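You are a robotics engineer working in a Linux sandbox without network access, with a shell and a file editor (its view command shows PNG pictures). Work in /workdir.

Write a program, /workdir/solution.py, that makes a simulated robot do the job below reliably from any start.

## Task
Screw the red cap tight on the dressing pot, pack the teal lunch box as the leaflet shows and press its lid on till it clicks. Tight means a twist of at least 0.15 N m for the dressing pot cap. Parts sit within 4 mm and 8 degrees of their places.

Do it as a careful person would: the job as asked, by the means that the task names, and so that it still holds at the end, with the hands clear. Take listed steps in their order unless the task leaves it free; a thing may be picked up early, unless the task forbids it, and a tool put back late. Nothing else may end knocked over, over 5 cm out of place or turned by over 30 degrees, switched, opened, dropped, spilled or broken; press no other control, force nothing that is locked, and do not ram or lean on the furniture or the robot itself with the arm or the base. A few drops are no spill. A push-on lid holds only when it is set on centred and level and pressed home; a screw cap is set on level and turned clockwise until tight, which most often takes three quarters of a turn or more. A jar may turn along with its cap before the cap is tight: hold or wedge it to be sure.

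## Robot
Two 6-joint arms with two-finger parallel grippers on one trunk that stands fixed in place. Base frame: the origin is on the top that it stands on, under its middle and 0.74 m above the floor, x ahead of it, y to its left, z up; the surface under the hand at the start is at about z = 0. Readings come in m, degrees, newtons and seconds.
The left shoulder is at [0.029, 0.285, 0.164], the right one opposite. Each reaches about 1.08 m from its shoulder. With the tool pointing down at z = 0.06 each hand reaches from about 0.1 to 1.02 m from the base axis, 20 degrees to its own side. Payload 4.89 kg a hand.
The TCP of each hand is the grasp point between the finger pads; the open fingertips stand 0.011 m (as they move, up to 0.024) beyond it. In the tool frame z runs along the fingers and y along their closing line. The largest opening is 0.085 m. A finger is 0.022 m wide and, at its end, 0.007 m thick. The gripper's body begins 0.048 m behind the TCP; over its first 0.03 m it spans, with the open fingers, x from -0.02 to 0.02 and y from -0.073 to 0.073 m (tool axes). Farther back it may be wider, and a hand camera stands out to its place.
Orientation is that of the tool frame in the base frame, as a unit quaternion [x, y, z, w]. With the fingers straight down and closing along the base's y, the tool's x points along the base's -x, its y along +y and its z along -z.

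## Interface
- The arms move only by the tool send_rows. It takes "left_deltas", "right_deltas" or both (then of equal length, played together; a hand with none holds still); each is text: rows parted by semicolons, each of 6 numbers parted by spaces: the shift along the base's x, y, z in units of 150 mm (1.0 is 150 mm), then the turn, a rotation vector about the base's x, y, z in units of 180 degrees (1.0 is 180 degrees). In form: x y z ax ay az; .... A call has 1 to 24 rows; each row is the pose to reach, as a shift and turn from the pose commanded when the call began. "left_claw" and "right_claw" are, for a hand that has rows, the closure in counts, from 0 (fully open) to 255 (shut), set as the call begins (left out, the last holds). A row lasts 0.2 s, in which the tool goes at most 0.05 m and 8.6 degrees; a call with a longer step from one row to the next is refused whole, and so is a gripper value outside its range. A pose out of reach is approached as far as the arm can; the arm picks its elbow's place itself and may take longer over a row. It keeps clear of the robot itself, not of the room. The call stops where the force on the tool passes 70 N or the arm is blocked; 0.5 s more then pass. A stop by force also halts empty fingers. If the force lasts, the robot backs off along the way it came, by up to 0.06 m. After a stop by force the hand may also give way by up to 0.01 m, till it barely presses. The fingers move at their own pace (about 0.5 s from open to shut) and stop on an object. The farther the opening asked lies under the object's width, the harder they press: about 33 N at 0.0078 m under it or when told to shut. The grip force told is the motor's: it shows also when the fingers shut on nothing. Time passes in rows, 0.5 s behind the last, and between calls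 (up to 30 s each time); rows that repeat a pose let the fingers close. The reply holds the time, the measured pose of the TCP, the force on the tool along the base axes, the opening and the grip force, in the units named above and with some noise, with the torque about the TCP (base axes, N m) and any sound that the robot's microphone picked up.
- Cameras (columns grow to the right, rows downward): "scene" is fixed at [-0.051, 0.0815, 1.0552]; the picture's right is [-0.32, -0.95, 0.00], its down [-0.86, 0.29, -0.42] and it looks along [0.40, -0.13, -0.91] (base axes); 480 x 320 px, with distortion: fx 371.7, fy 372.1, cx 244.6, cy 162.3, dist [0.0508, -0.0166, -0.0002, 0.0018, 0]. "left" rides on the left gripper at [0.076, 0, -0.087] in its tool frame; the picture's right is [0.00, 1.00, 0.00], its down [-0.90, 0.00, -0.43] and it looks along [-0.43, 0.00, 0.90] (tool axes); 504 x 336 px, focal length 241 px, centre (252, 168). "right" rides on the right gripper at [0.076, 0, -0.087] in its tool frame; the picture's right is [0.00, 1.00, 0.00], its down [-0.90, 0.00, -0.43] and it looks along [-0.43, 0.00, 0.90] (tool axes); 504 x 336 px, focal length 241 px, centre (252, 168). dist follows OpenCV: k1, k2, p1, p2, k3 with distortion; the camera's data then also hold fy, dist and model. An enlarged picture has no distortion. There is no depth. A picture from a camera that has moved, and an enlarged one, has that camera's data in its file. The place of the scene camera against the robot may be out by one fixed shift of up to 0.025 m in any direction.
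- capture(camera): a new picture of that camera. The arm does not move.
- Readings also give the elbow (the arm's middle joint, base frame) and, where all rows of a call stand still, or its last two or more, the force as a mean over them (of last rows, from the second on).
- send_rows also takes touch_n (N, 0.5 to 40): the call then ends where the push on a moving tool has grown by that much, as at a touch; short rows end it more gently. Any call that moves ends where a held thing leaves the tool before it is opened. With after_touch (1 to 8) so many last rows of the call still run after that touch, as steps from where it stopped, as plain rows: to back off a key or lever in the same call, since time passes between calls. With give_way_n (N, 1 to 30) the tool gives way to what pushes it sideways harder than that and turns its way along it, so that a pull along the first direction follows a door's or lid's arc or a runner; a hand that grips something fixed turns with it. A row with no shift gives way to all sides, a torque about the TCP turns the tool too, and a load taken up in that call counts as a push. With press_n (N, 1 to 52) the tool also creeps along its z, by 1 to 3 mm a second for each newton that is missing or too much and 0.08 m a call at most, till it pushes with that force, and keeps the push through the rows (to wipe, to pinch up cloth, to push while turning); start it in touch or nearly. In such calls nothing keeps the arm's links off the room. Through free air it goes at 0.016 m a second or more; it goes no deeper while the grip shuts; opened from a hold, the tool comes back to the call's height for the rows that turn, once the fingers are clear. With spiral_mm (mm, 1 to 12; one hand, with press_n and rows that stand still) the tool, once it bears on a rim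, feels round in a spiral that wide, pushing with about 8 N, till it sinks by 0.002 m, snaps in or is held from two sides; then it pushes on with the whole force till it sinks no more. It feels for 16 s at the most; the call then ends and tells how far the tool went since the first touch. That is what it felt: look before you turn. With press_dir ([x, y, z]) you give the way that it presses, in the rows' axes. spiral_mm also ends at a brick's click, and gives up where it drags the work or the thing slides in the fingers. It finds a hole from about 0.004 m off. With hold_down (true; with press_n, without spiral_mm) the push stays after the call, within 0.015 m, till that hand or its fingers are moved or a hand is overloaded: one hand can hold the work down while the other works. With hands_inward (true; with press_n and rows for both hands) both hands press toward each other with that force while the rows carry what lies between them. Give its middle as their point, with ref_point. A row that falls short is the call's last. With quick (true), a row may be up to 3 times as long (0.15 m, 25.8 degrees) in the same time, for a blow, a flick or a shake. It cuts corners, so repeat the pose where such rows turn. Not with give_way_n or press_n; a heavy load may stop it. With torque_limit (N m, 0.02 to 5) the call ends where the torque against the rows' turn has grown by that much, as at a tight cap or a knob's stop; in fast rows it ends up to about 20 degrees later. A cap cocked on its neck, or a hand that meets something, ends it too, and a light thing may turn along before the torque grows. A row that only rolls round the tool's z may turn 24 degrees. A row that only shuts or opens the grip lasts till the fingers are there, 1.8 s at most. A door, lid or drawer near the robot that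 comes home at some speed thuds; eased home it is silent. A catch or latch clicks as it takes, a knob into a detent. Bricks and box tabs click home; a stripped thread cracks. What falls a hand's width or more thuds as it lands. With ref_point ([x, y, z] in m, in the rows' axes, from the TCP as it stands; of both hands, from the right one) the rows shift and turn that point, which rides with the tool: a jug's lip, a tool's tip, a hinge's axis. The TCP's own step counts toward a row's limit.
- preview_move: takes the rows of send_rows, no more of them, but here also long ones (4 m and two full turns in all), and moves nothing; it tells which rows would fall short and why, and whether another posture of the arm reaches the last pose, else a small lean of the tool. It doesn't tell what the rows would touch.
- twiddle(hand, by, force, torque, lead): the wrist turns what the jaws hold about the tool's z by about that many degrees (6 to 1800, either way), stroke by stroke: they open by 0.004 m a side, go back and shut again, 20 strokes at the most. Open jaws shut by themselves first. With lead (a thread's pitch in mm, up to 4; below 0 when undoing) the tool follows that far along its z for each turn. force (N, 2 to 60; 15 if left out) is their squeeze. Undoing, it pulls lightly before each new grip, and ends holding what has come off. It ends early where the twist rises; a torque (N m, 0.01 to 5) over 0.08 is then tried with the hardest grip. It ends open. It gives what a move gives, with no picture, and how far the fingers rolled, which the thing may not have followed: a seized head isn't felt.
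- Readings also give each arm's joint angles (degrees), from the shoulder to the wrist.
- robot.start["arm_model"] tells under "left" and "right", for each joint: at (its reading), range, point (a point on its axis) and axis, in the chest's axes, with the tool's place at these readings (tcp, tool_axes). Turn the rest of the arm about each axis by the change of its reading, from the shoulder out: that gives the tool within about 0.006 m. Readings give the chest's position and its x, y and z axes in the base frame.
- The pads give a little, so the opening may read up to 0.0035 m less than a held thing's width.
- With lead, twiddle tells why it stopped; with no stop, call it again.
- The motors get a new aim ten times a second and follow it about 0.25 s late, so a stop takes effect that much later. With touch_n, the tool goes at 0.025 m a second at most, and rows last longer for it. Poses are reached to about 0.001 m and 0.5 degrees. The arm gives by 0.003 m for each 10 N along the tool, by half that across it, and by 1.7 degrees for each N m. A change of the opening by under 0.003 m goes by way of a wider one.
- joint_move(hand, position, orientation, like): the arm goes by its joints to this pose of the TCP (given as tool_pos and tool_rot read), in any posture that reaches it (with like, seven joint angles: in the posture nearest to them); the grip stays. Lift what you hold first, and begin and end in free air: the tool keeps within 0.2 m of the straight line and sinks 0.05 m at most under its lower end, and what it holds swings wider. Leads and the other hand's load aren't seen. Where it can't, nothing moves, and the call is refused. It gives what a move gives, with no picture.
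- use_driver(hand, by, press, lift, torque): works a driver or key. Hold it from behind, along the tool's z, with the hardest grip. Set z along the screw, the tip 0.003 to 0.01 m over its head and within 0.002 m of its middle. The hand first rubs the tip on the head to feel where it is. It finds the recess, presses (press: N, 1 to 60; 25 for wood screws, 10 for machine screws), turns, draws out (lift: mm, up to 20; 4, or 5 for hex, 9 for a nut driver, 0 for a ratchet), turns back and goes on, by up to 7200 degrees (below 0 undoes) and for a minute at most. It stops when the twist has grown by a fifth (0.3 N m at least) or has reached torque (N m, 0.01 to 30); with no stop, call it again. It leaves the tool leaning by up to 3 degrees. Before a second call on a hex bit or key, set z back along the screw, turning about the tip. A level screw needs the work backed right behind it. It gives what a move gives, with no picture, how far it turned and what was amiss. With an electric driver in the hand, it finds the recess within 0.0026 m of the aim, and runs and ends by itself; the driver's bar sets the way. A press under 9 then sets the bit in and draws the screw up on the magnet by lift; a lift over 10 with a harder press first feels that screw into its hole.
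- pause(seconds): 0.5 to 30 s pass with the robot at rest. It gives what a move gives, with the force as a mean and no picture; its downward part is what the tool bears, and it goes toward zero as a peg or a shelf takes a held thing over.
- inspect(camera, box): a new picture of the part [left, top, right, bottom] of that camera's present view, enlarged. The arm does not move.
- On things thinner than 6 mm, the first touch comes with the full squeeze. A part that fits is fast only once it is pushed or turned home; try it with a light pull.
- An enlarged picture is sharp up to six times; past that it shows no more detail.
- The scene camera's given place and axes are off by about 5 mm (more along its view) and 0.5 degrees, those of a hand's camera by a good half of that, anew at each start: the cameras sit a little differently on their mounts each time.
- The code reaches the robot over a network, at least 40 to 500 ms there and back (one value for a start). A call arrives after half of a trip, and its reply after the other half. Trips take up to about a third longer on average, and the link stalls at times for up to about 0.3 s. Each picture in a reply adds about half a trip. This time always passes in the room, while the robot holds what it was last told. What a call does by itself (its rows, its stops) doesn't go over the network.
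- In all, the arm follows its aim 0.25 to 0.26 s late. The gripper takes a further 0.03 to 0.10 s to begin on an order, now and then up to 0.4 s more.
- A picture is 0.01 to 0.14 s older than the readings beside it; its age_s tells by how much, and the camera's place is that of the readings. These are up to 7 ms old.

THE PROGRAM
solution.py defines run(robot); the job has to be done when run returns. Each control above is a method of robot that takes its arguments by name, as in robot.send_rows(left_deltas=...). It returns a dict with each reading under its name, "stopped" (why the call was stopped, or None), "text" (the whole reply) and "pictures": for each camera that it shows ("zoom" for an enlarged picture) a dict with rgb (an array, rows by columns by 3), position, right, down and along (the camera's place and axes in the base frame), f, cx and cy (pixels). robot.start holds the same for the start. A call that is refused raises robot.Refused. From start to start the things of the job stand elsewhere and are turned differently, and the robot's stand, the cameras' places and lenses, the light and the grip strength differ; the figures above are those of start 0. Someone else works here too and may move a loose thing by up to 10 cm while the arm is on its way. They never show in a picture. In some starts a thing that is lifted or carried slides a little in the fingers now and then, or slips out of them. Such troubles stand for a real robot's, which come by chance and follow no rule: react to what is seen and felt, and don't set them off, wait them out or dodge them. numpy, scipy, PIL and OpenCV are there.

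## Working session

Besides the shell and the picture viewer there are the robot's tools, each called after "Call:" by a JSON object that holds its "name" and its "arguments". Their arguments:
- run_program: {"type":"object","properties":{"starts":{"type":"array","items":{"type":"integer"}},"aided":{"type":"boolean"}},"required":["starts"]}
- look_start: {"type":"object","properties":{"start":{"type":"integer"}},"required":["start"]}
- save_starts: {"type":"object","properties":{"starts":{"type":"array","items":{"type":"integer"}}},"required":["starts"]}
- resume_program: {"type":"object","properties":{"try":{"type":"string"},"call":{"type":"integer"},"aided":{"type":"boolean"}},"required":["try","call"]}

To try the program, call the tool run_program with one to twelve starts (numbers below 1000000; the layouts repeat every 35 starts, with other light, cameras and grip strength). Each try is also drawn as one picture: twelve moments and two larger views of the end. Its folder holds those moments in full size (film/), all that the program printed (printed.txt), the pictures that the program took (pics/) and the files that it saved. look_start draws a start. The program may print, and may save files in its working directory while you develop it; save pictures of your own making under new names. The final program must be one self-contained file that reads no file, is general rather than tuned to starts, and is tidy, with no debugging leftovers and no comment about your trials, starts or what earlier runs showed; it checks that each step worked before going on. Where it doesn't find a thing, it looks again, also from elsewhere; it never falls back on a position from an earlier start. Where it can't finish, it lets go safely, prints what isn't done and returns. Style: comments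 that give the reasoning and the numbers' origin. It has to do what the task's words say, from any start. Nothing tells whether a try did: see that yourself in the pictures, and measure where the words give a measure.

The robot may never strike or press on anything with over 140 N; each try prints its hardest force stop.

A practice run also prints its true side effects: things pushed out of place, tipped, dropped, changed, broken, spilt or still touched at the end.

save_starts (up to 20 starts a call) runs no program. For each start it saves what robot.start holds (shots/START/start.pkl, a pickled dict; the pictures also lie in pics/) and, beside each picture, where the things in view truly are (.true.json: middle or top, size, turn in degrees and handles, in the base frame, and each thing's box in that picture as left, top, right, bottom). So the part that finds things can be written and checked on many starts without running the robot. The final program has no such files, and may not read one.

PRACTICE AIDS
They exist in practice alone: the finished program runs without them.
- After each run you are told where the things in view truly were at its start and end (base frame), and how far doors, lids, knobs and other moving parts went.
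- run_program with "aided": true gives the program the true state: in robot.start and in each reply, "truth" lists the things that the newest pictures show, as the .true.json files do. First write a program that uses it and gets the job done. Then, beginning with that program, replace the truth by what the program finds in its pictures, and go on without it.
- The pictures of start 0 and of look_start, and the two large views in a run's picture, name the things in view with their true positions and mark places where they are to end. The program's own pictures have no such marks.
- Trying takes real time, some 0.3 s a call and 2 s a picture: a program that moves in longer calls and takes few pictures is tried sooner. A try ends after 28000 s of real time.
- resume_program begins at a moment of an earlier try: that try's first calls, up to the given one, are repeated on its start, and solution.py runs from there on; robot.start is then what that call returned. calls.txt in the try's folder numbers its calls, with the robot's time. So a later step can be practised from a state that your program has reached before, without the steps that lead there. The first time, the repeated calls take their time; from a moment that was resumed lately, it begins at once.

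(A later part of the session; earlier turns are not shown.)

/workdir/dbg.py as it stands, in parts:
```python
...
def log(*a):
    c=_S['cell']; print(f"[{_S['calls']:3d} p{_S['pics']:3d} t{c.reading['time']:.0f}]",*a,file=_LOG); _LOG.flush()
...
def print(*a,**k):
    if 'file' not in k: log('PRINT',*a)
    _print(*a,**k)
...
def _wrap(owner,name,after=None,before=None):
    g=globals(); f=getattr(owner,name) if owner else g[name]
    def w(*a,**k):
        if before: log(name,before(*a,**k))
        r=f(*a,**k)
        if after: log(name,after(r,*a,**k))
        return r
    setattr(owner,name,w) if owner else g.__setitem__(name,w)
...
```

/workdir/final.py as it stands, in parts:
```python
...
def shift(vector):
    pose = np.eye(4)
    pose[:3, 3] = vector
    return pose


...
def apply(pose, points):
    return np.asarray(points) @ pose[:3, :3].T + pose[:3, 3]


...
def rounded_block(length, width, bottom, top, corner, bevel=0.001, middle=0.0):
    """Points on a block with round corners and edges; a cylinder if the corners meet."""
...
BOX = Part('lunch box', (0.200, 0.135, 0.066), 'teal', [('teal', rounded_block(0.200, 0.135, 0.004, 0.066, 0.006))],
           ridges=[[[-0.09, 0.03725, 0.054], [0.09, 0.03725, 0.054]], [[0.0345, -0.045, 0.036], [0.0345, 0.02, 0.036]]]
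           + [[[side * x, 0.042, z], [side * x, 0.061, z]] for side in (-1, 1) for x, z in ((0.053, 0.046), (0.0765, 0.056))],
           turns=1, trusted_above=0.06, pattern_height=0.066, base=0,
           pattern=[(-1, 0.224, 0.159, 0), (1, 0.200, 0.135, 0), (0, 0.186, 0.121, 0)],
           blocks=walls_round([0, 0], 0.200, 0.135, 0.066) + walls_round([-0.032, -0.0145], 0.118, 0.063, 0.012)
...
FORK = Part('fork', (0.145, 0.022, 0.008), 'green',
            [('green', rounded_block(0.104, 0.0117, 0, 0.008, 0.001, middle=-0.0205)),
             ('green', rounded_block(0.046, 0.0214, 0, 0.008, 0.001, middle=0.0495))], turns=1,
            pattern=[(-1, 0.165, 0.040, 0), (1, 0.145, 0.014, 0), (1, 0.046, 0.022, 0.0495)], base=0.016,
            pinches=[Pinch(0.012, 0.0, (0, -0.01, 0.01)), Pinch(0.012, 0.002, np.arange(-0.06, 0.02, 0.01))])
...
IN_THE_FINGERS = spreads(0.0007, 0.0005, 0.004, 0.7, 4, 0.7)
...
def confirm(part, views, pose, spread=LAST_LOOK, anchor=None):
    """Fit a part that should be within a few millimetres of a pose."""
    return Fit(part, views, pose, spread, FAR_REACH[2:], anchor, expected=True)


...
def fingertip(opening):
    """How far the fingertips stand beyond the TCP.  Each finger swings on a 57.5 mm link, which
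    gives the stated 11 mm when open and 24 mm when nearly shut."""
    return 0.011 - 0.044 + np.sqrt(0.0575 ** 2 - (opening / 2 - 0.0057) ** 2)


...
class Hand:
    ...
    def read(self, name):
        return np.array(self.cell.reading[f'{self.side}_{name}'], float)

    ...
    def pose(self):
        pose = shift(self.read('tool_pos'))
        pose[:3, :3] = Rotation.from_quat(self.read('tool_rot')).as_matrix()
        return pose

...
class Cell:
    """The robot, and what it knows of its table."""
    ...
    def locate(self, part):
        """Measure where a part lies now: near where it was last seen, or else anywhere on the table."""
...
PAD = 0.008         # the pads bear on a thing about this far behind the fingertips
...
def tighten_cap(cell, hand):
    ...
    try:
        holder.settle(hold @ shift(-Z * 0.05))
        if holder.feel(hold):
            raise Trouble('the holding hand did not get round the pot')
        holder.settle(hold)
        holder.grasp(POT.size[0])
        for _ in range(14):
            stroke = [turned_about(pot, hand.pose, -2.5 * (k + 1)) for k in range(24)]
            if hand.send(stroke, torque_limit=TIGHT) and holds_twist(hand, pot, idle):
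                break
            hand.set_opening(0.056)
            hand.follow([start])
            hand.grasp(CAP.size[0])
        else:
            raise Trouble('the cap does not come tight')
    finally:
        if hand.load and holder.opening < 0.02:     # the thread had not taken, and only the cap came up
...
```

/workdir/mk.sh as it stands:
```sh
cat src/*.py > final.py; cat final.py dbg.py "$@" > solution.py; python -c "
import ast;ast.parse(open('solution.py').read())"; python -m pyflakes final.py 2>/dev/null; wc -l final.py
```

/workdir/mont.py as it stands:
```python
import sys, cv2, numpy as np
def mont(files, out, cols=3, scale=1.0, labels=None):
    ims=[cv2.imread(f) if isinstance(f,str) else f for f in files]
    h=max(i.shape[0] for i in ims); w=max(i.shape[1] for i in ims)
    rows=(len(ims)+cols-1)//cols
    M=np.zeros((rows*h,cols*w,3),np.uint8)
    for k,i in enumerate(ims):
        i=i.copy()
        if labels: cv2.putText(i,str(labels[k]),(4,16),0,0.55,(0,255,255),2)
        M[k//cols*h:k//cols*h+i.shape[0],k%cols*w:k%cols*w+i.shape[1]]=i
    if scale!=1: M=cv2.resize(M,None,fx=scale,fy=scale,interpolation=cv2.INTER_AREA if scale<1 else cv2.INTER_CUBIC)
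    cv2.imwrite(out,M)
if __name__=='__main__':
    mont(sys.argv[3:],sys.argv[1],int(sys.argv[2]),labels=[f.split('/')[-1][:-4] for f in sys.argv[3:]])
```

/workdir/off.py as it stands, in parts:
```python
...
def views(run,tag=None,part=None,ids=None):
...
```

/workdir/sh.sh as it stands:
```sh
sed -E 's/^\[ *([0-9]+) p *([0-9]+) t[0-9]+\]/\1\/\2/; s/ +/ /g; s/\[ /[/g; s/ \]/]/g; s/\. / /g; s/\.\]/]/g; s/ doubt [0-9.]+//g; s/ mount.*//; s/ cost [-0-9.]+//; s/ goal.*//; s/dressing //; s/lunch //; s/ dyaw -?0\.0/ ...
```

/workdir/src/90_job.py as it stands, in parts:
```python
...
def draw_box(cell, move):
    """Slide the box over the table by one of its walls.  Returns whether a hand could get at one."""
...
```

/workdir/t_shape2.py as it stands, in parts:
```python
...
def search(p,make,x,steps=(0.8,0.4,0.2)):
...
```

```bash
cd /workdir; cat > e9.py <<'E'

_ex=Cell.explore
def _explore(c):
    _ex(c); b=c.table.poses[BOX]
    if b[0,3]<0.225 and 0<b[1,3]<0.03:
        log('INJECT', draw_box(c,shift([-0.05,-0.01,0]))); c.locate(BOX)
Cell.explore=_explore
_wrap(None,'draw_box',lambda r,c,m:f'{r} {m[:3,3].round(3)}')
E
sh mk.sh e9.py
```

```text
2074 final.py
```

Call:
{"name": "run_program", "arguments": {"starts": [10,22,0,1,2,3,4,5,9], "aided": true}}

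```text
start 10: the program ran to its end; ended at 605 s after 377 calls; force stops 0; side effects: none; picture: runs/030_start10/film.png
truly, at the start (base frame, m): teal lunch box middle [0.37, 0.07, 0.033], turned -13.0 degrees; ice brick middle [0.161, 0.244, 0.013], turned 41.0 degrees; salad tub middle [0.42, 0.365, 0.028], turned 94.0 degrees; chickpea tub middle [0.138, 0.095, 0.028], turned 124.0 degrees; lunch fork middle [0.306, 0.299, 0.02], turned -100.0 degrees; dressing pot cap middle [0.225, -0.35, 0.007], turned 61.0 degrees; lunch box lid middle [0.371, -0.206, 0.026], turned 176.0 degrees; lunch box leaflet middle [0.609, 0.046, 0.133], turned -89.0 degrees; white lunch box board middle [0.329, 0.295, 0.008], turned -100.0 degrees; grey lunch box board middle [0.356, -0.165, 0.004], turned -90.0 degrees
truly, at the end (base frame, m): teal lunch box middle [0.37, 0.069, 0.033], turned -12.0 degrees; salad tub middle [0.336, 0.061, 0.04], turned 168.0 degrees; chickpea tub middle [0.426, 0.016, 0.032], turned 167.0 degrees; dressing pot middle [0.437, 0.066, 0.032], turned -37.0 degrees; lunch fork middle [0.381, 0.12, 0.05], turned -12.0 degrees; dressing pot cap middle [0.437, 0.066, 0.058], turned -16.0 degrees; lunch box lid middle [0.37, 0.069, 0.074], turned -12.0 degrees; white lunch box board middle [0.329, 0.295, 0.008], turned -100.0 degrees; lunch box leaflet middle [0.609, 0.046, 0.133], turned -89.0 degrees; grey lunch box board middle [0.356, -0.165, 0.004], turned -90.0 degrees
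The lunch box is packed and shut.
real 1093 cpu 81 calls 377 pics 111

start 22: the program ran to its end; ended at 728 s after 433 calls; force stops 0; side effects: none; picture: runs/030_start22/film.png
truly, at the start (base frame, m): teal lunch box middle [0.219, 0.016, 0.033], turned 81.0 degrees; ice brick middle [0.049, 0.168, 0.008], turned -92.0 degrees; salad tub middle [0.389, 0.057, 0.02], turned 14.0 degrees; chickpea tub middle [0.164, -0.181, 0.028], turned -21.0 degrees; dressing pot middle [0.228, -0.448, 0.028], turned -39.0 degrees; lunch fork middle [0.332, 0.25, 0.02], turned -90.0 degrees; lunch box lid middle [0.4, -0.341, 0.025], turned -174.0 degrees; lunch box leaflet middle [0.62, -0.004, 0.133], turned -91.0 degrees; grey lunch box board middle [0.356, -0.265, 0.004], turned -90.0 degrees; white lunch box board middle [0.356, 0.25, 0.008], turned -90.0 degrees
truly, at the end (base frame, m): teal lunch box middle [0.211, -0.023, 0.033], turned 81.0 degrees; salad tub middle [0.221, -0.057, 0.04], turned -99.0 degrees; chickpea tub middle [0.261, 0.036, 0.032], turned 81.0 degrees; dressing pot middle [0.21, 0.045, 0.032], turned 149.0 degrees; lunch fork middle [0.16, -0.016, 0.05], turned 80.0 degrees; dressing pot cap middle [0.21, 0.045, 0.058], turned -135.0 degrees; lunch box lid middle [0.211, -0.023, 0.074], turned 81.0 degrees; grey lunch box board middle [0.356, -0.265, 0.004], turned -90.0 degrees; white lunch box board middle [0.356, 0.25, 0.008], turned -90.0 degrees; lunch box leaflet middle [0.62, -0.004, 0.133], turned -91.0 degrees
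Setback: the fingers shut to 0 mm instead of 3 mm.
The lunch box is packed and shut.
real 1222 cpu 77 calls 433 pics 119

start 0: the program ran to its end; ended at 906 s after 448 calls; force stops 0; side effects: none; picture: runs/030_start0/film.png
truly, at the start (base frame, m): teal lunch box middle [0.278, 0.027, 0.033], turned -94.0 degrees; ice brick middle [0.169, 0.275, 0.015], turned 69.0 degrees; salad tub middle [0.454, 0.272, 0.026], turned 2.0 degrees; chickpea tub middle [0.218, -0.131, 0.034], turned 109.0 degrees; dressing pot middle [0.128, -0.235, 0.021], turned -86.0 degrees; lunch fork middle [0.282, 0.25, 0.02], turned -90.0 degrees; lunch box lid middle [0.371, -0.367, 0.024], turned 177.0 degrees; lunch box leaflet middle [0.559, -0.015, 0.133], turned -93.0 degrees; white lunch box board middle [0.306, 0.25, 0.008], turned -90.0 degrees; grey lunch box board middle [0.306, -0.265, 0.004], turned -90.0 degrees
truly, at the end (base frame, m): teal lunch box middle [0.279, 0.028, 0.033], turned -94.0 degrees; salad tub middle [0.266, 0.06, 0.04], turned -94.0 degrees; chickpea tub middle [0.236, -0.037, 0.032], turned -93.0 degrees; dressing pot middle [0.285, -0.039, 0.032], turned 23.0 degrees; lunch fork middle [0.331, 0.024, 0.05], turned -94.0 degrees; dressing pot cap middle [0.285, -0.039, 0.058], turned 30.0 degrees; lunch box lid middle [0.279, 0.028, 0.074], turned 86.0 degrees; white lunch box board middle [0.306, 0.25, 0.008], turned -90.0 degrees; lunch box leaflet middle [0.565, -0.017, 0.133], turned -94.0 degrees; grey lunch box board middle [0.306, -0.265, 0.004], turned -90.0 degrees
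Setback: the salad tub slipped out of the fingers.
The lunch box is packed and shut.
real 1564 cpu 128 calls 448 pics 132

start 1: the program ran to its end; ended at 751 s after 393 calls; force stops 0; side effects: none; picture: runs/030_start1/film.png
truly, at the start (base frame, m): teal lunch box middle [0.204, 0.092, 0.033], turned -174.0 degrees; ice brick middle [0.381, 0.203, 0.012], turned -132.0 degrees; salad tub middle [0.448, 0.412, 0.028], turned -124.0 degrees; chickpea tub middle [0.299, -0.03, 0.033], turned -8.0 degrees; dressing pot middle [0.154, -0.031, 0.028], turned -141.0 degrees; lunch fork middle [0.333, 0.353, 0.02], turned -89.0 degrees; dressing pot cap middle [0.236, -0.163, 0.015], turned -105.0 degrees; lunch box lid middle [0.428, -0.242, 0.025], turned 94.0 degrees; lunch box leaflet middle [0.606, 0.1, 0.133], turned -90.0 degrees; grey lunch box board middle [0.356, -0.165, 0.004], turned -90.0 degrees; white lunch box board middle [0.357, 0.353, 0.008], turned -89.0 degrees
truly, at the end (base frame, m): teal lunch box middle [0.204, 0.092, 0.033], turned -173.0 degrees; salad tub middle [0.233, 0.11, 0.04], turned -174.0 degrees; chickpea tub middle [0.134, 0.123, 0.032], turned -175.0 degrees; dressing pot middle [0.14, 0.073, 0.032], turned 94.0 degrees; lunch fork middle [0.212, 0.04, 0.05], turned -174.0 degrees; dressing pot cap middle [0.14, 0.073, 0.058], turned 11.0 degrees; lunch box lid middle [0.204, 0.092, 0.074], turned 7.0 degrees; grey lunch box board middle [0.356, -0.165, 0.004], turned -90.0 degrees; white lunch box board middle [0.357, 0.353, 0.008], turned -89.0 degrees; lunch box leaflet middle [0.606, 0.1, 0.133], turned -90.0 degrees
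Setback: the ice brick does not sit in its place.
The lunch box is packed and shut.
real 1251 cpu 91 calls 393 pics 121

start 2: the program ran to its end; ended at 765 s after 435 calls; force stops 0; side effects: none; picture: runs/030_start2/film.png
truly, at the start (base frame, m): teal lunch box middle [0.372, 0.114, 0.033], turned -87.0 degrees; ice brick middle [0.21, 0.325, 0.014], turned -179.0 degrees; salad tub middle [0.463, 0.439, 0.028], turned -179.0 degrees; chickpea tub middle [0.195, 0.053, 0.028], turned 59.0 degrees; dressing pot middle [0.208, -0.237, 0.032], turned 171.0 degrees; lunch fork middle [0.33, 0.363, 0.02], turned -89.0 degrees; dressing pot cap middle [0.211, -0.08, 0.012], turned 180.0 degrees; lunch box lid middle [0.384, -0.123, 0.026], turned 87.0 degrees; lunch box leaflet middle [0.606, 0.082, 0.133], turned -88.0 degrees; white lunch box board middle [0.354, 0.364, 0.008], turned -89.0 degrees; grey lunch box board middle [0.356, -0.165, 0.004], turned -90.0 degrees
truly, at the end (base frame, m): teal lunch box middle [0.373, 0.114, 0.033], turned -87.0 degrees; salad tub middle [0.357, 0.144, 0.04], turned -87.0 degrees; chickpea tub middle [0.335, 0.044, 0.032], turned 93.0 degrees; dressing pot middle [0.388, 0.047, 0.032], turned -158.0 degrees; lunch fork middle [0.423, 0.116, 0.05], turned -87.0 degrees; dressing pot cap middle [0.388, 0.047, 0.058], turned -165.0 degrees; lunch box lid middle [0.373, 0.114, 0.074], turned -87.0 degrees; grey lunch box board middle [0.356, -0.165, 0.004], turned -90.0 degrees; lunch box leaflet middle [0.606, 0.082, 0.133], turned -88.0 degrees; white lunch box board middle [0.354, 0.364, 0.008], turned -89.0 degrees
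Setback: the fingers shut to 0 mm instead of 55 mm.
The lunch box is packed and shut.
real 1332 cpu 126 calls 435 pics 130

start 3: the program ran to its end; ended at 676 s after 418 calls; force stops 0; side effects: none; picture: runs/030_start3/film.png
truly, at the start (base frame, m): teal lunch box middle [0.189, 0.054, 0.033], turned 175.0 degrees; ice brick middle [0.053, 0.219, 0.008], turned -104.0 degrees; salad tub middle [0.401, 0.348, 0.028], turned -9.0 degrees; chickpea tub middle [0.059, -0.295, 0.028], turned 7.0 degrees; dressing pot middle [0.134, -0.156, 0.028], turned -34.0 degrees; lunch fork middle [0.286, 0.316, 0.02], turned -90.0 degrees; dressing pot cap middle [0.1, -0.072, 0.007], turned -86.0 degrees; lunch box lid middle [0.35, -0.228, 0.026], turned -92.0 degrees; white lunch box board middle [0.31, 0.316, 0.008], turned -90.0 degrees; lunch box leaflet middle [0.567, 0.029, 0.133], turned -90.0 degrees; grey lunch box board middle [0.31, -0.227, 0.004], turned -92.0 degrees
truly, at the end (base frame, m): teal lunch box middle [0.19, 0.053, 0.033], turned 175.0 degrees; lunch fork middle [0.185, 0.002, 0.05], turned 175.0 degrees; lunch box lid middle [0.19, 0.053, 0.074], turned 175.0 degrees; white lunch box board middle [0.31, 0.316, 0.008], turned -90.0 degrees; lunch box leaflet middle [0.567, 0.029, 0.133], turned -90.0 degrees; grey lunch box board middle [0.31, -0.227, 0.004], turned -92.0 degrees
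The lunch box is packed and shut.
real 1133 cpu 80 calls 418 pics 117

start 4: the program ran to its end; ended at 710 s after 445 calls; force stops 0; side effects: none; picture: runs/030_start4/film.png
truly, at the start (base frame, m): teal lunch box middle [0.183, -0.012, 0.033], turned -9.0 degrees; ice brick middle [0.096, 0.162, 0.008], turned 12.0 degrees; salad tub middle [0.381, 0.145, 0.028], turned 96.0 degrees; chickpea tub middle [0.408, -0.044, 0.028], turned -118.0 degrees; dressing pot middle [0.006, -0.256, 0.028], turned 148.0 degrees; lunch fork middle [0.282, 0.2, 0.02], turned -90.0 degrees; dressing pot cap middle [0.228, -0.338, 0.015], turned 63.0 degrees; lunch box lid middle [0.344, -0.337, 0.026], turned -91.0 degrees; lunch box leaflet middle [0.573, -0.072, 0.133], turned -90.0 degrees; grey lunch box board middle [0.304, -0.336, 0.004], turned -91.0 degrees; white lunch box board middle [0.306, 0.2, 0.008], turned -90.0 degrees
truly, at the end (base frame, m): teal lunch box middle [0.183, -0.011, 0.033], turned -8.0 degrees; salad tub middle [0.149, -0.021, 0.04], turned 172.0 degrees; chickpea tub middle [0.241, -0.06, 0.032], turned -8.0 degrees; dressing pot middle [0.25, -0.009, 0.032], turned 145.0 degrees; lunch fork middle [0.191, 0.04, 0.05], turned -7.0 degrees; dressing pot cap middle [0.25, -0.009, 0.058], turned 18.0 degrees; lunch box lid middle [0.183, -0.011, 0.074], turned -8.0 degrees; white lunch box board middle [0.306, 0.2, 0.008], turned -90.0 degrees; lunch box leaflet middle [0.573, -0.072, 0.133], turned -90.0 degrees; grey lunch box board middle [0.304, -0.336, 0.004], turned -91.0 degrees
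Setback: the ice brick slipped out of the fingers.
Setback: the chickpea tub slipped out of the fingers.
The lunch box is packed and shut.
real 1282 cpu 99 calls 445 pics 135

start 5: the program ran to its end; ended at 736 s after 444 calls; force stops 0; side effects: none; picture: runs/030_start5/film.png
truly, at the start (base frame, m): teal lunch box middle [0.352, 0.004, 0.033], turned 16.0 degrees; ice brick middle [0.231, 0.183, 0.016], turned -70.0 degrees; salad tub middle [0.417, 0.349, 0.028], turned 158.0 degrees; chickpea tub middle [0.109, 0.02, 0.028], turned 20.0 degrees; dressing pot middle [0.164, -0.157, 0.028], turned -27.0 degrees; lunch fork middle [0.306, 0.251, 0.02], turned -89.0 degrees; dressing pot cap middle [0.104, -0.289, 0.007], turned -158.0 degrees; lunch box lid middle [0.367, -0.249, 0.026], turned -108.0 degrees; lunch box leaflet middle [0.607, 0.012, 0.133], turned -88.0 degrees; grey lunch box board middle [0.356, -0.269, 0.004], turned -89.0 degrees; white lunch box board middle [0.33, 0.251, 0.008], turned -89.0 degrees
truly, at the end (base frame, m): teal lunch box middle [0.353, 0.005, 0.033], turned 16.0 degrees; salad tub middle [0.327, -0.017, 0.04], turned -163.0 degrees; chickpea tub middle [0.428, -0.016, 0.032], turned -164.0 degrees; dressing pot middle [0.413, 0.034, 0.032], turned -110.0 degrees; lunch fork middle [0.338, 0.054, 0.05], turned 16.0 degrees; dressing pot cap middle [0.413, 0.034, 0.058], turned 16.0 degrees; lunch box lid middle [0.353, 0.005, 0.074], turned 16.0 degrees; lunch box leaflet middle [0.607, 0.012, 0.133], turned -88.0 degrees; grey lunch box board middle [0.356, -0.269, 0.004], turned -89.0 degrees; white lunch box board middle [0.33, 0.251, 0.008], turned -89.0 degrees
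Setback: the salad tub slipped out of the fingers.
The lunch box is packed and shut.
real 1335 cpu 117 calls 444 pics 128

start 9: the program ran to its end; ended at 706 s after 434 calls; force stops 0; side effects: none; picture: runs/030_start9/film.png
truly, at the start (base frame, m): teal lunch box middle [0.215, -0.08, 0.033], turned -107.0 degrees; ice brick middle [0.314, 0.118, 0.016], turned -24.0 degrees; salad tub middle [0.356, 0.24, 0.028], turned 176.0 degrees; chickpea tub middle [0.418, -0.109, 0.028], turned -179.0 degrees; dressing pot middle [0.457, -0.228, 0.033], turned -51.0 degrees; lunch fork middle [0.242, 0.194, 0.02], turned -102.0 degrees; dressing pot cap middle [0.103, -0.27, 0.007], turned -104.0 degrees; lunch box lid middle [0.412, -0.466, 0.026], turned 82.0 degrees; lunch box leaflet middle [0.605, -0.048, 0.133], turned -91.0 degrees; grey lunch box board middle [0.355, -0.36, 0.004], turned -92.0 degrees
truly, at the end (base frame, m): teal lunch box middle [0.223, -0.082, 0.033], turned -108.0 degrees; salad tub middle [0.218, -0.049, 0.04], turned 73.0 degrees; chickpea tub middle [0.163, -0.132, 0.032], turned -108.0 degrees; dressing pot middle [0.213, -0.149, 0.032], turned 89.0 degrees; lunch fork middle [0.271, -0.097, 0.05], turned -107.0 degrees; dressing pot cap middle [0.213, -0.149, 0.058], turned -3.0 degrees; lunch box lid middle [0.223, -0.082, 0.074], turned 72.0 degrees; white lunch box board middle [0.265, 0.189, 0.008], turned -102.0 degrees; lunch box leaflet middle [0.605, -0.048, 0.133], turned -91.0 degrees; grey lunch box board middle [0.355, -0.36, 0.004], turned -92.0 degrees
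Setback: the fork does not sit in its place.
The lunch box is packed and shut.
real 1245 cpu 111 calls 434 pics 137
```

```bash
cd /workdir; echo 22; grep -n -B3 -A3 "INJECT\|draw_box\|shut to" runs/030_start22/log.txt | sh sh.sh 150; echo 0; grep -n -B6 -A8 "slipped" runs/030_start0/log.txt | cut -d- -f2- | sh sh.sh 150; echo 9;  grep "box at\|release\|coax\|PRINT\|press_n" runs/030_start9/log.txt | tail -32| sh sh.sh 170; for s in 10 22 0 1 2 3 4 5 9; do echo $s $(grep -o "read_twist.*\|torque_limit" runs/030_start$s/log.txt | sed 's/read_twist//; s/torque_limit/T/'); done
```

```text
22
9-[71 p 42 t113] ex cap at [237 -361 15] err [0.5 0.3 -0] tilt 0.0/0 sh [0.92 0.94]
10-[79 p 42 t132] feel False off [-0.2 -0.2 0.6] [0.1 0.2 -0]
11-[81 p 42 t137] feel False off [1.2 -0.3 0.3] [0.1 0.1 -0.1]
12:[83 p 42 t140] draw_box True [-0.05 -0.01 0]
13:[83 p 42 t140] INJECT True
14-[90 p 46 t151] ex box at [171 6 33] err [0.8 -0.2 0] tilt 0.0/0 sh [0.93 0.99]
15-[97 p 50 t163] ex cap at [237 -361 15] err [0 0.2 -0] tilt 0.0/0 sh [0.87 0.92]
16-[103 p 54 t169] ex pot at [229 -447 28] err [0.5 0.7 -0] tilt 0.0/0 sh [0.82 0.82]
--
36-[189 p 60 t339] feel True off [0.4 -0.3 20.8] [0 -0.1 -0.1]
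37-[189 p 60 t339] release capped pot 0
38-[201 p 60 t364] feel False off [1.3 0.4 0.2] [0.1 0.1 -0.3]
39:[202 p 60 t365] ! the fingers shut to 0 mm instead of 3 mm.
40-[211 p 64 t378] ex box at [210 -23 33] err [0.4 -0.2 0] tilt 0.0/0 dyaw -0.5 sh [0.86 0.66]
41-[217 p 68 t387] ex ice brick at [49 168 8] err [0 0.2 -0] tilt 0.0/0 dyaw -0.4 sh [0.79 0.99]
42-[217 p 68 t387] pick ice brick left lean 15 open 0.079 tool yaw -92
0
266/77 touch_top left lean 0 high -0.2
274/81 ex salad tub at [462 261 25] err [0.7 -0.2 -1.2] tilt 5.2/5 dyaw 0.3 sh [0.97 0.99]
274/81 pick salad tub left lean 0 open 0.028 tool yaw 90
280/82 feel False off [-0.6 -1.2 -0] [0.1 0 0.1] last fit salad tub at [461 261 25] err [0.2 1.3 -1.1] tilt 5.2/5 dyaw 0.2 sh [0.94]
282/82 pick grip 0.0043 29.1
283/82 l {} [410.2 175.9 140.2] j6 14.1 F [-0.5, -1.0, 0.8] T [0.0, 0.02, 0.02] 0.0 row 15 (left hand): the held thing left the tool; the commanded po
69:[283 p 82 t585] ! the salad tub slipped out of the fingers.
291/86 ex box at [278 28 33] err [0.5 0.5 0] tilt 0.0/0 sh [1 0.85]
297/90 ex salad tub at [403 193 28] err [0.7 -0.5 0] tilt 0.0/0 dyaw 0.5 sh [1 0.97]
297/90 pick salad tub left lean 0 open 0.012 tool yaw -7
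302/91 feel False off [-0.6 -0 1.6] [0.2 -0.2 0.4] last fit salad tub at [403 193 28] err [1.1 -0.6 0] tilt 0.0/0 dyaw 0.5 sh [1]
304/91 pick grip 0.004 30.2
307/92 in hand salad tub at [266 61 109] err [1.3 -0.2 0.8] tilt 0.3/0 dyaw 0.3 moved [0.1 -0 -1] [-0 -0 -0.4] sh [0.93] [85]
308/93 sight_box at [278 27 33] err [0.3 0.1 0] tilt 0.0/0 dyaw 0.2
310/93 feel True off [0.8 0.3 1.2] [-0.1 0.3 0.1]
9
96/52 release pot 0
123/58 release cap 0
150/65 r {'press_n': 12} [322.4 -264.5 83.1] j6 54.0 F [-1.0, 0.8, 11.6] T [-0.01, 0.11, 0.03] 0.0439 []
155/65 r {'press_n': 12} [323.4 -265.6 82.1] j6 53.7 F [3.1, 0.7, 10.5] T [-0.06, -0.06, 0.01] 0.0444 []
160/65 r {'press_n': 12} [322.9 -266.4 80.7] j6 54.5 F [-1.9, -0.3, 11.2] T [-0.02, 0.07, 0.01] 0.0438 []
165/65 r {'press_n': 12} [321.2 -265.1 79.3] j6 -45.4 F [1.2, -0.1, 10.6] T [-0.05, 0.01, 0.01] 0.0438 []
202/68 release capped pot 0
222/75 sight_box at [215 -80 33] err [0.3 0.3 -0] tilt 0.0/0 dyaw -0.5
230/75 release ice brick [0.1 0.2 15]
260/84 sight_box at [214 -81 33] err [-0.6 -1 0] tilt 0.0/0 dyaw -0.1
265/84 release salad tub [0.6 1.4 1]
290/93 sight_box at [215 -80 33] err [0.1 -0.5 0] tilt 0.0/0 dyaw -0.4
292/93 release capped pot [1.5 -0.8 2]
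320/102 sight_box at [214 -80 33] err [-0.6 -0.4 0] tilt 0.0/0 dyaw 0.1
325/102 release chickpea tub [0.8 -0.4 15.7]
348/111 sight_box at [216 -79 33] err [0.9 0.5 0] tilt 0.0/0 dyaw -0.8
356/111 release fork [0.2 -0.4 27.2]
369/117 ! the fork does not sit in its place.
375/121 ex box at [221 -83 33] err [-0.3 -0.7 0] tilt 0.0/0 sh [0.88 0.98]
381/125 coax fork at [270 -93 52] err [0.8 0.1 -2.7] tilt 1.4/4 dyaw -0.1 [-0.0047 -0.0017 0.0023]
385/125 r {'press_n': 4} [270.5 -97.6 77.8] j6 -36.5 F [1.0, -0.2, 2.0] T [-0.05, -0.01, 0.05] 0.0001 []
424/135 r {'press_n': 10, 'spiral_mm': 4} [222.5 -82.9 97.2] j6 151.1 F [0.0, -0.6, 1.5] T [-0.03, -0.02, -0.01] 0.0161 row 4 (right hand): it sank and bears again, or is
425/135 r {'press_n': 15} [222.7 -82.6 97] j6 151.1 F [-2.3, -1.4, 14.1] T [-0.07, 0.03, 0.05] 0.0161 []
426/135 r {'press_n': 25} [222.7 -82.4 96] j6 151.1 F [-3.6, -4.6, 22.8] T [-0.18, 0.11, 0.03] 0.0161 ['heard: snap']
427/135 r {'press_n': 35} [222.9 -82.2 95.8] j6 151.1 F [-6.9, -7.7, 34.2] T [-0.16, 0.18, -0.03] 0.0161 []
428/135 release lid [0.1 -0.3 0.3]
434/137 PRINT The box is packed and shut.
10 -0.01 T 0.16 0.39
22 -0.01 T 0.06 0.24
0 -0.0 T -0.05 0.13 0.41
1 -0.01 T 0.03 0.1 0.21
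2 0.0 T -0.1 0.25
3 -0.01 T -0.09 0.05 0.28
4 0.01 T 0.08 0.46
5 0.01 T -0.11 0.2 0.21
9 0.01 T 0.0 0.27
```

```bash
cd /workdir; grep -n -A16 "pick fork" runs/030_start9/log.txt | cut -d- -f2- | sh sh.sh 170; grep -A12 "pick ice" runs/030_start1/log.txt | sh sh.sh 170;  grep -A3 "pick ice" runs/030_start2/log.txt | sh sh.sh 170; sed -n '345,362p' runs/030_start9/calls.txt | cut -c1-220
```

```text
0.095 0.068]
342/109 feel False off [-0.5 0.1 1.2] [0 0.2 0] last fit fork at [242 194 20] err [0.1 0.4 -0] tilt 0.0/0 dyaw 0.4 sh [0.61]
344/109 pick grip 0.0119 35.5
347/110 in hand fork at [263 -96 106] err [0.2 -0.3 13.5] tilt 9.8/0 dyaw -0.3 moved [0.9 -0.1 -13.5] [0 9.9 0.6] sh [0.7, 0.66, 0.62, 0.78] [111]
348/111 sight_box at [216 -79 33] err [0.9 0.5 0] tilt 0.0/0 dyaw -0.8
356/111 feel True off [-0.4 -0.1 -7.8] [0 0.4 -0.1]
356/111 release fork [0.2 -0.4 27.2]
363/113 look_into_box fork at [271 -94 50] err [1.7 -1 -5] tilt 0.0/4 dyaw -0.7 sh [0.26 0.85] misfit [4.6 0.5]
369/117 ex fork at [268 -94 57] err [-0.6 -0.6 2.4] tilt 6.7/4 dyaw 1.2 sh [0.93 0.89]
369/117 ! the fork does not sit in its place.
375/121 ex box at [221 -83 33] err [-0.3 -0.7 0] tilt 0.0/0 sh [0.88 0.98]
381/125 ex fork at [270 -93 52] err [0.8 0.1 -2.7] tilt 1.4/4 dyaw -0.1 sh [0.94 0.57]
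381/125 coax fork at [270 -93 52] err [0.8 0.1 -2.7] tilt 1.4/4 dyaw -0.1 [-0.0047 -0.0017 0.0023]
384/125 feel True off [0.2 0.3 10.6] [0.3 -0 -0.2]
384/125 touch_top right lean 0 high 4.9
385/125 r {'press_n': 4} [270.5 -97.6 77.8] j6 -36.5 F [1.0, -0.2, 2.0] T [-0.05, -0.01, 0.05] 0.0001 []
391/127 look_into_box fork at [270 -98 50] err [0.4 -1.4 0] tilt 0.0/0 dyaw 0.4 sh [0.76 0.84] misfit [1.6 0.3]
171/60 pick ice brick left lean 0 open 0.079 tool yaw 48
180/61 feel False off [-0.4 1.4 0.8] [0.1 0 0.1] last fit ice brick at [382 204 13] err [1.4 0.6 0.6] tilt 4.7/4 dyaw 0.3 sh [0.83]
182/61 pick grip 0.0547 35.7
184/62 in hand ice brick at [236 108 96] err [2.4 0.5 -0.1] tilt 1.9/1 dyaw -0.5 moved [-0.8 0.1 -0.1] [0 2 0.3] sh [0.93] [103]
185/63 sight_box at [204 92 33] err [0.3 0.4 -0] tilt 0.0/0 dyaw -0.3
192/63 feel False off [0.3 0.4 -0.1] [-0.1 -0.2 -0.1]
195/63 release ice brick [-0.1 -0 15.8]
201/65 look_into_box ice brick at [231 108 12] err [-1.5 -2.3 -4] tilt 0.0/4 dyaw -0.1 sh [0.21 0.9] misfit [3.5 1.2]
204/65 feel True off [0.7 0.1 11.6] [-0.1 0.1 -0.3]
204/65 touch_top left lean 0 high 3.6
205/65 ! the ice brick does not sit in its place.
212/69 ex box at [204 92 33] err [-0.3 0.2 0] tilt 0.0/0 dyaw -0.3 sh [0.94 0.97]
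218/73 ex ice brick at [233 109 21] err [-0.1 -0.4 5.1] tilt 14.3/4 dyaw -0.9 sh [0.51 0.8]
195/66 pick ice brick right lean 0 open 0.079 tool yaw -179
206/67 feel False off [0.4 -0.1 0.3] [-0 -0.1 0.1] last fit ice brick at [209 325 13] err [52.1 67.4 4.7] tilt 6.4/0 dyaw 3.9 sh [1]
207/67 ! the fingers shut to 0 mm instead of 55 mm.
216/71 ex box at [372 114 33] err [0.2 -0.4 0] tilt 0.0/0 dyaw -0.4 sh [0.96 0.99]
--
229/79 pick ice brick right lean 0 open 0.079 tool yaw 177
242/80 feel False off [0.4 -0.5 -0.2] [-0.1 0 0.1] last fit ice brick at [156 259 7] err [-0.9 0.4 -0.9] tilt 5.6/0 dyaw -0.3 sh [0.91]
244/80 pick grip 0.0554 25.4
246/81 in hand ice brick at [357 145 98] err [0.8 0.4 0.4] tilt 1.2/6 dyaw 0.5 moved [-0.1 -1 -0.7] [0.5 0.6 -0.1] sh [0.87] [109]
345 579.8 s send_rows
346 582.0 s send_rows
347 582.0 s capture
348 582.5 s capture
349 584.2 s send_rows
350 584.9 s send_rows
351 585.7 s send_rows
352 586.5 s send_rows
353 587.3 s send_rows
354 588.1 s send_rows
355 588.9 s send_rows
356 589.9 s send_rows
357 591.2 s send_rows
358 592.4 s send_rows
359 596.0 s send_rows
360 598.2 s send_rows
361 598.3 s inspect
362 602.0 s send_rows
```

```bash
cd /workdir; python - <<'E'
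import re,glob
for f in sorted(glob.glob('runs/02[0-9]_*/log.txt')+glob.glob('runs/03*/log.txt')):
    for l in open(f):
        m=re.search(r'in hand (.*?) at \[.*?\] err \[(.*?)\] tilt (\S+).*moved \[(.*?)\] \[(.*?)\] sh \[(.*?)\]',l)
        if not m: continue
        sh=list(map(float,m[6].split(','))); mv=list(map(float,m[4].split())); r=list(map(float,m[5].split())); e=list(map(float,m[2].split()))
        if (len(sh)>1 and max(sh[1:])>sh[0]+0.05) or max(map(abs,mv))>4 or abs(r[1])>4: print(f[5:-8].replace('start',''),m[1][:8],'err',e,m[3],'mv',mv,r[1],sh)
E
```

```text
020_4 cap err [0.5, 0.9, -0.5] 0.3/4 mv [-0.1, 0.9, -0.4] -0.0 [0.69, 0.76]
020_5 cap err [-0.1, 0.1, -0.1] 2.2/0 mv [0.2, 0.2, -6.3] -2.4 [0.91]
020_5 cap err [0.2, 0.3, 0.5] 0.5/3 mv [-0.1, 0.1, -4.1] 0.5 [0.9]
020_5 chickpea err [0.2, 0.9, 0.4] 0.6/0 mv [-0.4, 0.3, -7.0] 0.8 [0.75, 0.76, 0.75, 0.76, 0.76, 0.6]
024_11 salad tu err [0.3, -0.5, -0.4] 1.3/0 mv [0.4, 0.6, 0.4] 0.9 [0.74, 0.9]
024_11 chickpea err [-0.2, -0.7, -0.1] 0.4/0 mv [1.2, 0.2, 0.3] -0.3 [0.57, 0.63, 0.65, 0.53, 0.67, 0.43]
024_11 fork err [0.7, -0.1, -5.5] 7.0/180 mv [2.6, -0.2, 5.5] 6.8 [0.73, 0.76, 0.62, 0.89]
024_11 fork err [-0.2, 0.8, 7.8] 6.1/180 mv [3.8, -0.3, -6.6] 6.3 [0.65, 0.76]
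024_12 salad tu err [3.3, -1.6, 0.3] 1.4/2 mv [-4.2, 0.4, -0.7] 1.0 [0.74, 0.85]
024_12 chickpea err [0.3, 0.1, 0.0] 0.8/1 mv [1.0, 0.3, -0.1] -0.5 [0.61, 0.67, 0.7, 0.6, 0.69, 0.5]
024_12 chickpea err [-1.3, 3.6, -2.4] 6.2/0 mv [-4.0, -0.7, 1.7] -6.4 [0.62, 0.53, 0.5, 0.69, 0.65, 0.42]
024_13 salad tu err [0.5, -0.1, 0.7] 1.7/2 mv [-2.1, 0.0, 5.7] 1.4 [0.56, 0.88]
024_13 chickpea err [2.7, -0.7, 1.7] 6.5/1 mv [-0.9, -0.8, -2.7] -5.9 [0.61, 0.66, 0.69, 0.65, 0.37, 0.57]
024_13 chickpea err [0.5, 1.2, -1.5] 0.3/1 mv [-0.4, -0.9, 0.6] -0.6 [0.6, 0.67, 0.66, 0.66, 0.26, 0.66]
024_13 lid err [1.2, 1.2, 0.1] 0.2/0 mv [0.7, -0.5, -1.1] -0.3 [0.72, 0.82]
024_14 lid err [3.1, -0.1, 0.2] 0.9/1 mv [-1.6, -0.5, 1.2] -0.3 [0.49, 0.53, 0.58, 0.77]
024_6 dressing err [0.7, -0.8, -1.1] 0.4/1 mv [-1.1, -0.5, 1.8] -0.2 [0.71, 0.79]
024_7 capped d err [212.0, 323.1, 181.9] 0.5/0 mv [0.0, 0.0, 0.0] 0.0 [0.38, 0.4, 0.4, 0.39, 0.45, 0.36]
024_7 cap err [0.2, 0.8, 0.9] 1.1/179 mv [-0.7, 0.3, -10.4] 0.9 [0.85]
024_8 salad tu err [1.7, -0.5, 0.7] 1.0/0 mv [-1.3, -0.8, -0.9] -0.8 [0.59, 0.88]
024_8 salad tu err [1.2, 0.6, 1.4] 0.9/0 mv [0.1, -1.0, -1.5] -0.9 [0.49, 0.93]
024_8 salad tu err [0.9, -0.2, 2.2] 1.0/0 mv [0.0, -1.1, -1.8] -0.7 [0.49, 0.92]
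024_8 salad tu err [0.7, 0.1, 1.0] 0.7/0 mv [0.2, -1.0, -0.9] -0.6 [0.58, 0.92]
024_8 lid err [1.4, -1.3, 0.7] 0.5/0 mv [0.1, -0.6, -2.2] -0.8 [0.72, 0.8]
024_8 salad tu err [-0.5, 0.9, 0.1] 0.3/0 mv [1.6, -0.3, -0.8] -0.1 [0.6, 0.9]
024_8 salad tu err [60.2, -1.6, 2.8] 1.7/4 mv [0.0, 0.0, 0.0] 0.0 [0.4, 0.42, 0.38, 0.48, 0.19, 0.16]
024_8 salad tu err [60.2, -1.6, 3.8] 1.7/4 mv [0.0, 0.0, 0.0] 0.0 [0.38, 0.42, 0.38, 0.49, 0.12, 0.14]
024_9 dressing err [-0.4, -0.9, 1.4] 1.2/0 mv [-0.4, -0.8, -0.6] -1.6 [0.66, 0.73, 0.75, 0.73, 0.66, 0.72]
024_9 capped d err [0.9, -0.0, 0.5] 0.5/0 mv [-1.6, -0.4, -0.2] 0.3 [0.72, 0.83]
024_9 salad tu err [0.8, 0.5, 1.0] 2.4/2 mv [1.5, -1.1, -0.5] 2.5 [0.58, 0.9]
024_9 fork err [-0.7, -1.9, 3.4] 3.8/3 mv [2.7, 0.3, -4.6] 2.4 [0.63, 0.78]
024_9 lid err [-0.9, 0.6, 0.6] 0.1/0 mv [-0.7, -1.0, -0.4] 0.1 [0.65, 0.75]
024_9 lid err [-0.0, -0.9, 0.8] 0.1/0 mv [-0.9, -0.6, -0.6] 0.1 [0.6, 0.72, 0.72, 0.74, 0.73, 0.75]
025_11 ice bric err [0.2, -0.0, 0.9] 0.3/2 mv [1.8, -0.2, -1.1] -0.5 [0.69, 0.96]
025_16 cap err [3.3, 2.3, -0.3] 68.5/91 mv [3.4, -0.3, -2.1] -21.1 [0.65, 0.67, 0.76]
025_17 chickpea err [0.7, 0.3, -0.3] 0.3/0 mv [-0.6, 0.1, -8.0] -0.3 [0.76]
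025_7 fork err [-1.0, -0.5, 6.0] 4.0/0 mv [0.6, 1.0, -6.0] 4.0 [0.66, 0.76]
025_7 lid err [0.0, 1.2, -1.0] 0.2/0 mv [-1.0, -0.1, 0.6] 0.4 [0.74, 0.9]
025_8 salad tu err [1.6, -0.4, 0.5] 0.9/0 mv [-0.3, -1.0, -1.3] -0.9 [0.53, 0.93]
025_8 fork err [-1.7, -0.4, 3.2] 4.7/0 mv [1.4, -0.9, -3.0] 5.0 [0.64, 0.78]
028_10 capped d err [-1.7, 1.1, 3.5] 4.7/2 mv [-2.4, 0.6, 0.4] -4.6 [0.87]
028_10 capped d err [0.2, -0.3, 3.0] 1.1/2 mv [-2.6, 1.1, 2.3] 0.9 [0.46, 0.64, 0.58, 0.62, 0.56, 0.68]
028_15 dressing err [0.7, 1.4, 1.9] 1.4/1 mv [1.4, 0.9, -2.5] -1.7 [0.55, 0.61, 0.66, 0.63, 0.19, 0.64]
028_15 capped d err [-0.7, -1.0, 0.7] 1.9/1 mv [-0.8, 0.3, 3.7] -2.7 [0.68, 0.79]
028_15 chickpea err [-0.3, 0.8, -0.3] 0.3/0 mv [0.2, 0.6, -3.1] 0.5 [0.68, 0.76]
028_15 fork err [0.3, -0.5, 4.4] 2.5/0 mv [0.7, 0.1, -4.0] 2.3 [0.72, 0.79]
028_15 lid err [-0.7, -0.3, 0.3] 0.5/0 mv [0.2, 0.3, 6.4] -0.1 [0.95]
028_16 chickpea err [0.0, -0.4, -0.4] 0.5/0 mv [-0.2, 0.0, -5.8] -0.5 [0.68, 0.69, 0.7, 0.7, 0.67, 0.27]
028_18 chickpea err [0.4, -0.8, -0.5] 1.4/0 mv [-0.6, -0.4, 0.5] 1.0 [0.72, 0.78]
028_18 fork err [-2.7, 0.6, 10.8] 6.4/0 mv [2.7, 0.1, -10.7] 6.3 [0.5, 0.63, 0.59, 0.58, 0.66, 0.37]
028_19 chickpea err [0.1, 0.2, 1.0] 0.9/0 mv [0.9, 0.5, -0.5] -0.7 [0.56, 0.66, 0.66, 0.66, 0.66, 0.65]
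028_20 cap err [-44.2, 14.8, 80.7] 14.9/0 mv [14.6, 0.6, -5.5] 14.9 [0.28, 0.5, 0.35, 0.32, 0.34, 0.29]
028_21 salad tu err [0.2, -0.7, 1.6] 0.6/0 mv [1.0, -0.5, -1.4] -0.6 [0.63, 0.88]
028_22 capped d err [-0.0, -1.0, 0.3] 1.5/0 mv [-2.6, -0.0, -0.7] -1.7 [0.73, 0.85]
030_0 chickpea err [-0.8, 0.4, -1.4] 0.8/1 mv [-0.4, 0.3, 0.6] 0.4 [0.67, 0.69, 0.7, 0.71, 0.7, 0.75]
030_1 fork err [-0.6, -0.6, 7.0] 3.8/0 mv [0.8, -0.1, -6.8] 3.8 [0.58, 0.74, 0.75, 0.74, 0.51, 0.57]
030_4 fork err [-0.5, 0.2, 4.2] 4.0/29 mv [0.3, 0.0, -4.3] 3.8 [0.8]
030_5 salad tu err [0.4, -0.6, 1.1] 0.2/0 mv [-0.0, 0.1, 5.5] -0.0 [0.95]
030_9 dressing err [-1.6, -0.2, 1.0] 0.2/0 mv [-0.6, -1.0, -0.3] -0.4 [0.67, 0.72, 0.71, 0.72, 0.57, 0.73]
030_9 fork err [0.2, -0.3, 13.5] 9.8/0 mv [0.9, -0.1, -13.5] 9.9 [0.7, 0.66, 0.62, 0.78]
030_9 lid err [-1.6, -0.8, 0.2] 0.4/0 mv [-1.0, -1.0, -0.4] 0.3 [0.61, 0.81]
```

```bash
cd /workdir; export OMP_NUM_THREADS=1 OPENBLAS_NUM_THREADS=1; cat > t_f.py <<'E'
exec(open('off.py').read())
V=[]
for r in sorted(glob.glob('runs/02[0-8]_*')+glob.glob('runs/030_*')):
    if '028_start10' in r: continue
    try: W=views(r,tag='pick',part=FORK)+views(r,tag='measure_load',part=FORK)
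    except Exception as e: continue
    V+=W
print(len(V))
def mk(hw,Hw,bev,L=0.145,HL=0.046,H=0.008):
    FORK.pieces=[('green', rounded_block(L-HL+0.005, hw, 0.004-H/2, 0.004+H/2, bev, bev, middle=-(HL-0.005)/2)),('green', rounded_block(HL, Hw, 0.004-H/2, 0.004+H/2, bev, bev, middle=(L-HL)/2))]
for a in [(.012,.022,.001),(.0117,.0214,.001),(.012,.0214,.001),(.012,.0217,.001),(.012,.0217,.001,0.145,0.046,0.010)]:
  for k in ([1,1,1,1,4,1],[1,1,2,1,8,1]):
    mk(*a); o={'pick':[],'measure_load':[]}; E=[]
    for v in V:
        if v.tag=='pick': f=confirm(FORK,[v],v.things[FORK])
        else:
            f=confirm(FORK,[v],v.things[FORK],IN_THE_FINGERS/k,v.pose@shift(Z*(fingertip(v.opening)-PAD)))
            e=1000*(apply(f.pose,FORK.middle)-v.truth['lunch fork']['centre']); E.append([*(v.pose[:3,:3].T@e)])
        o[v.tag].append(f.share)
    print(a,k[4],*[f'{np.sort(x)[:5].round(2)} {np.mean(x):.2f}' for x in o.values()],np.mean(E,0).round(1),np.std(E,0).round(1),np.abs(E).max(0).round(1))
E
python t_f.py
```

```text
93
(0.012, 0.022, 0.001) 4 [0.5  0.52 0.53 0.54 0.54] 0.82 [0.55 0.58 0.63 0.64 0.64] 0.83 [-0.   0.1 -1.2] [0.6 0.4 1.1] [1.6 1.  4.6]
(0.012, 0.022, 0.001) 8 [0.5  0.52 0.53 0.54 0.54] 0.82 [0.53 0.61 0.61 0.63 0.64] 0.81 [-0.   0.1 -0.7] [0.6 0.4 0.9] [1.4 1.  3.3]
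(0.0117, 0.0214, 0.001) 4 [0.54 0.54 0.56 0.61 0.61] 0.87 [0.53 0.59 0.6  0.6  0.62] 0.81 [ 0.   0.1 -1.9] [0.6 0.4 1.4] [1.6 1.  6.4]
(0.0117, 0.0214, 0.001) 8 [0.54 0.54 0.56 0.61 0.61] 0.87 [0.45 0.47 0.5  0.58 0.62] 0.79 [-0.   0.1 -1. ] [0.6 0.3 0.9] [1.5 1.  3.6]
(0.012, 0.0214, 0.001) 4 [0.52 0.55 0.56 0.57 0.6 ] 0.84 [0.59 0.6  0.6  0.6  0.62] 0.82 [ 0.   0.1 -1.5] [0.6 0.3 1.2] [1.6 1.  5.7]
(0.012, 0.0214, 0.001) 8 [0.52 0.55 0.56 0.57 0.6 ] 0.84 [0.51 0.57 0.59 0.63 0.63] 0.81 [-0.   0.1 -0.9] [0.6 0.3 0.9] [1.4 1.  3.3]
(0.012, 0.0217, 0.001) 4 [0.48 0.51 0.53 0.53 0.56] 0.83 [0.55 0.61 0.62 0.64 0.65] 0.82 [ 0.   0.1 -1.4] [0.6 0.4 1.2] [1.6 1.  5.2]
(0.012, 0.0217, 0.001) 8 [0.48 0.51 0.53 0.53 0.56] 0.83 [0.59 0.61 0.63 0.63 0.64] 0.81 [-0.   0.1 -0.8] [0.6 0.4 0.8] [1.5 1.  3.3]
(0.012, 0.0217, 0.001, 0.145, 0.046, 0.01) 4 [0.49 0.5  0.5  0.5  0.54] 0.81 [0.44 0.56 0.57 0.6  0.6 ] 0.80 [-0.   0.1 -0.6] [0.6 0.4 1.4] [1.5 1.  4.4]
(0.012, 0.0217, 0.001, 0.145, 0.046, 0.01) 8 [0.49 0.5  0.5  0.5  0.54] 0.81 [0.57 0.57 0.58 0.59 0.64] 0.80 [-0.   0.1 -0.2] [0.6 0.4 0.9] [1.5 1.  2.8]
```

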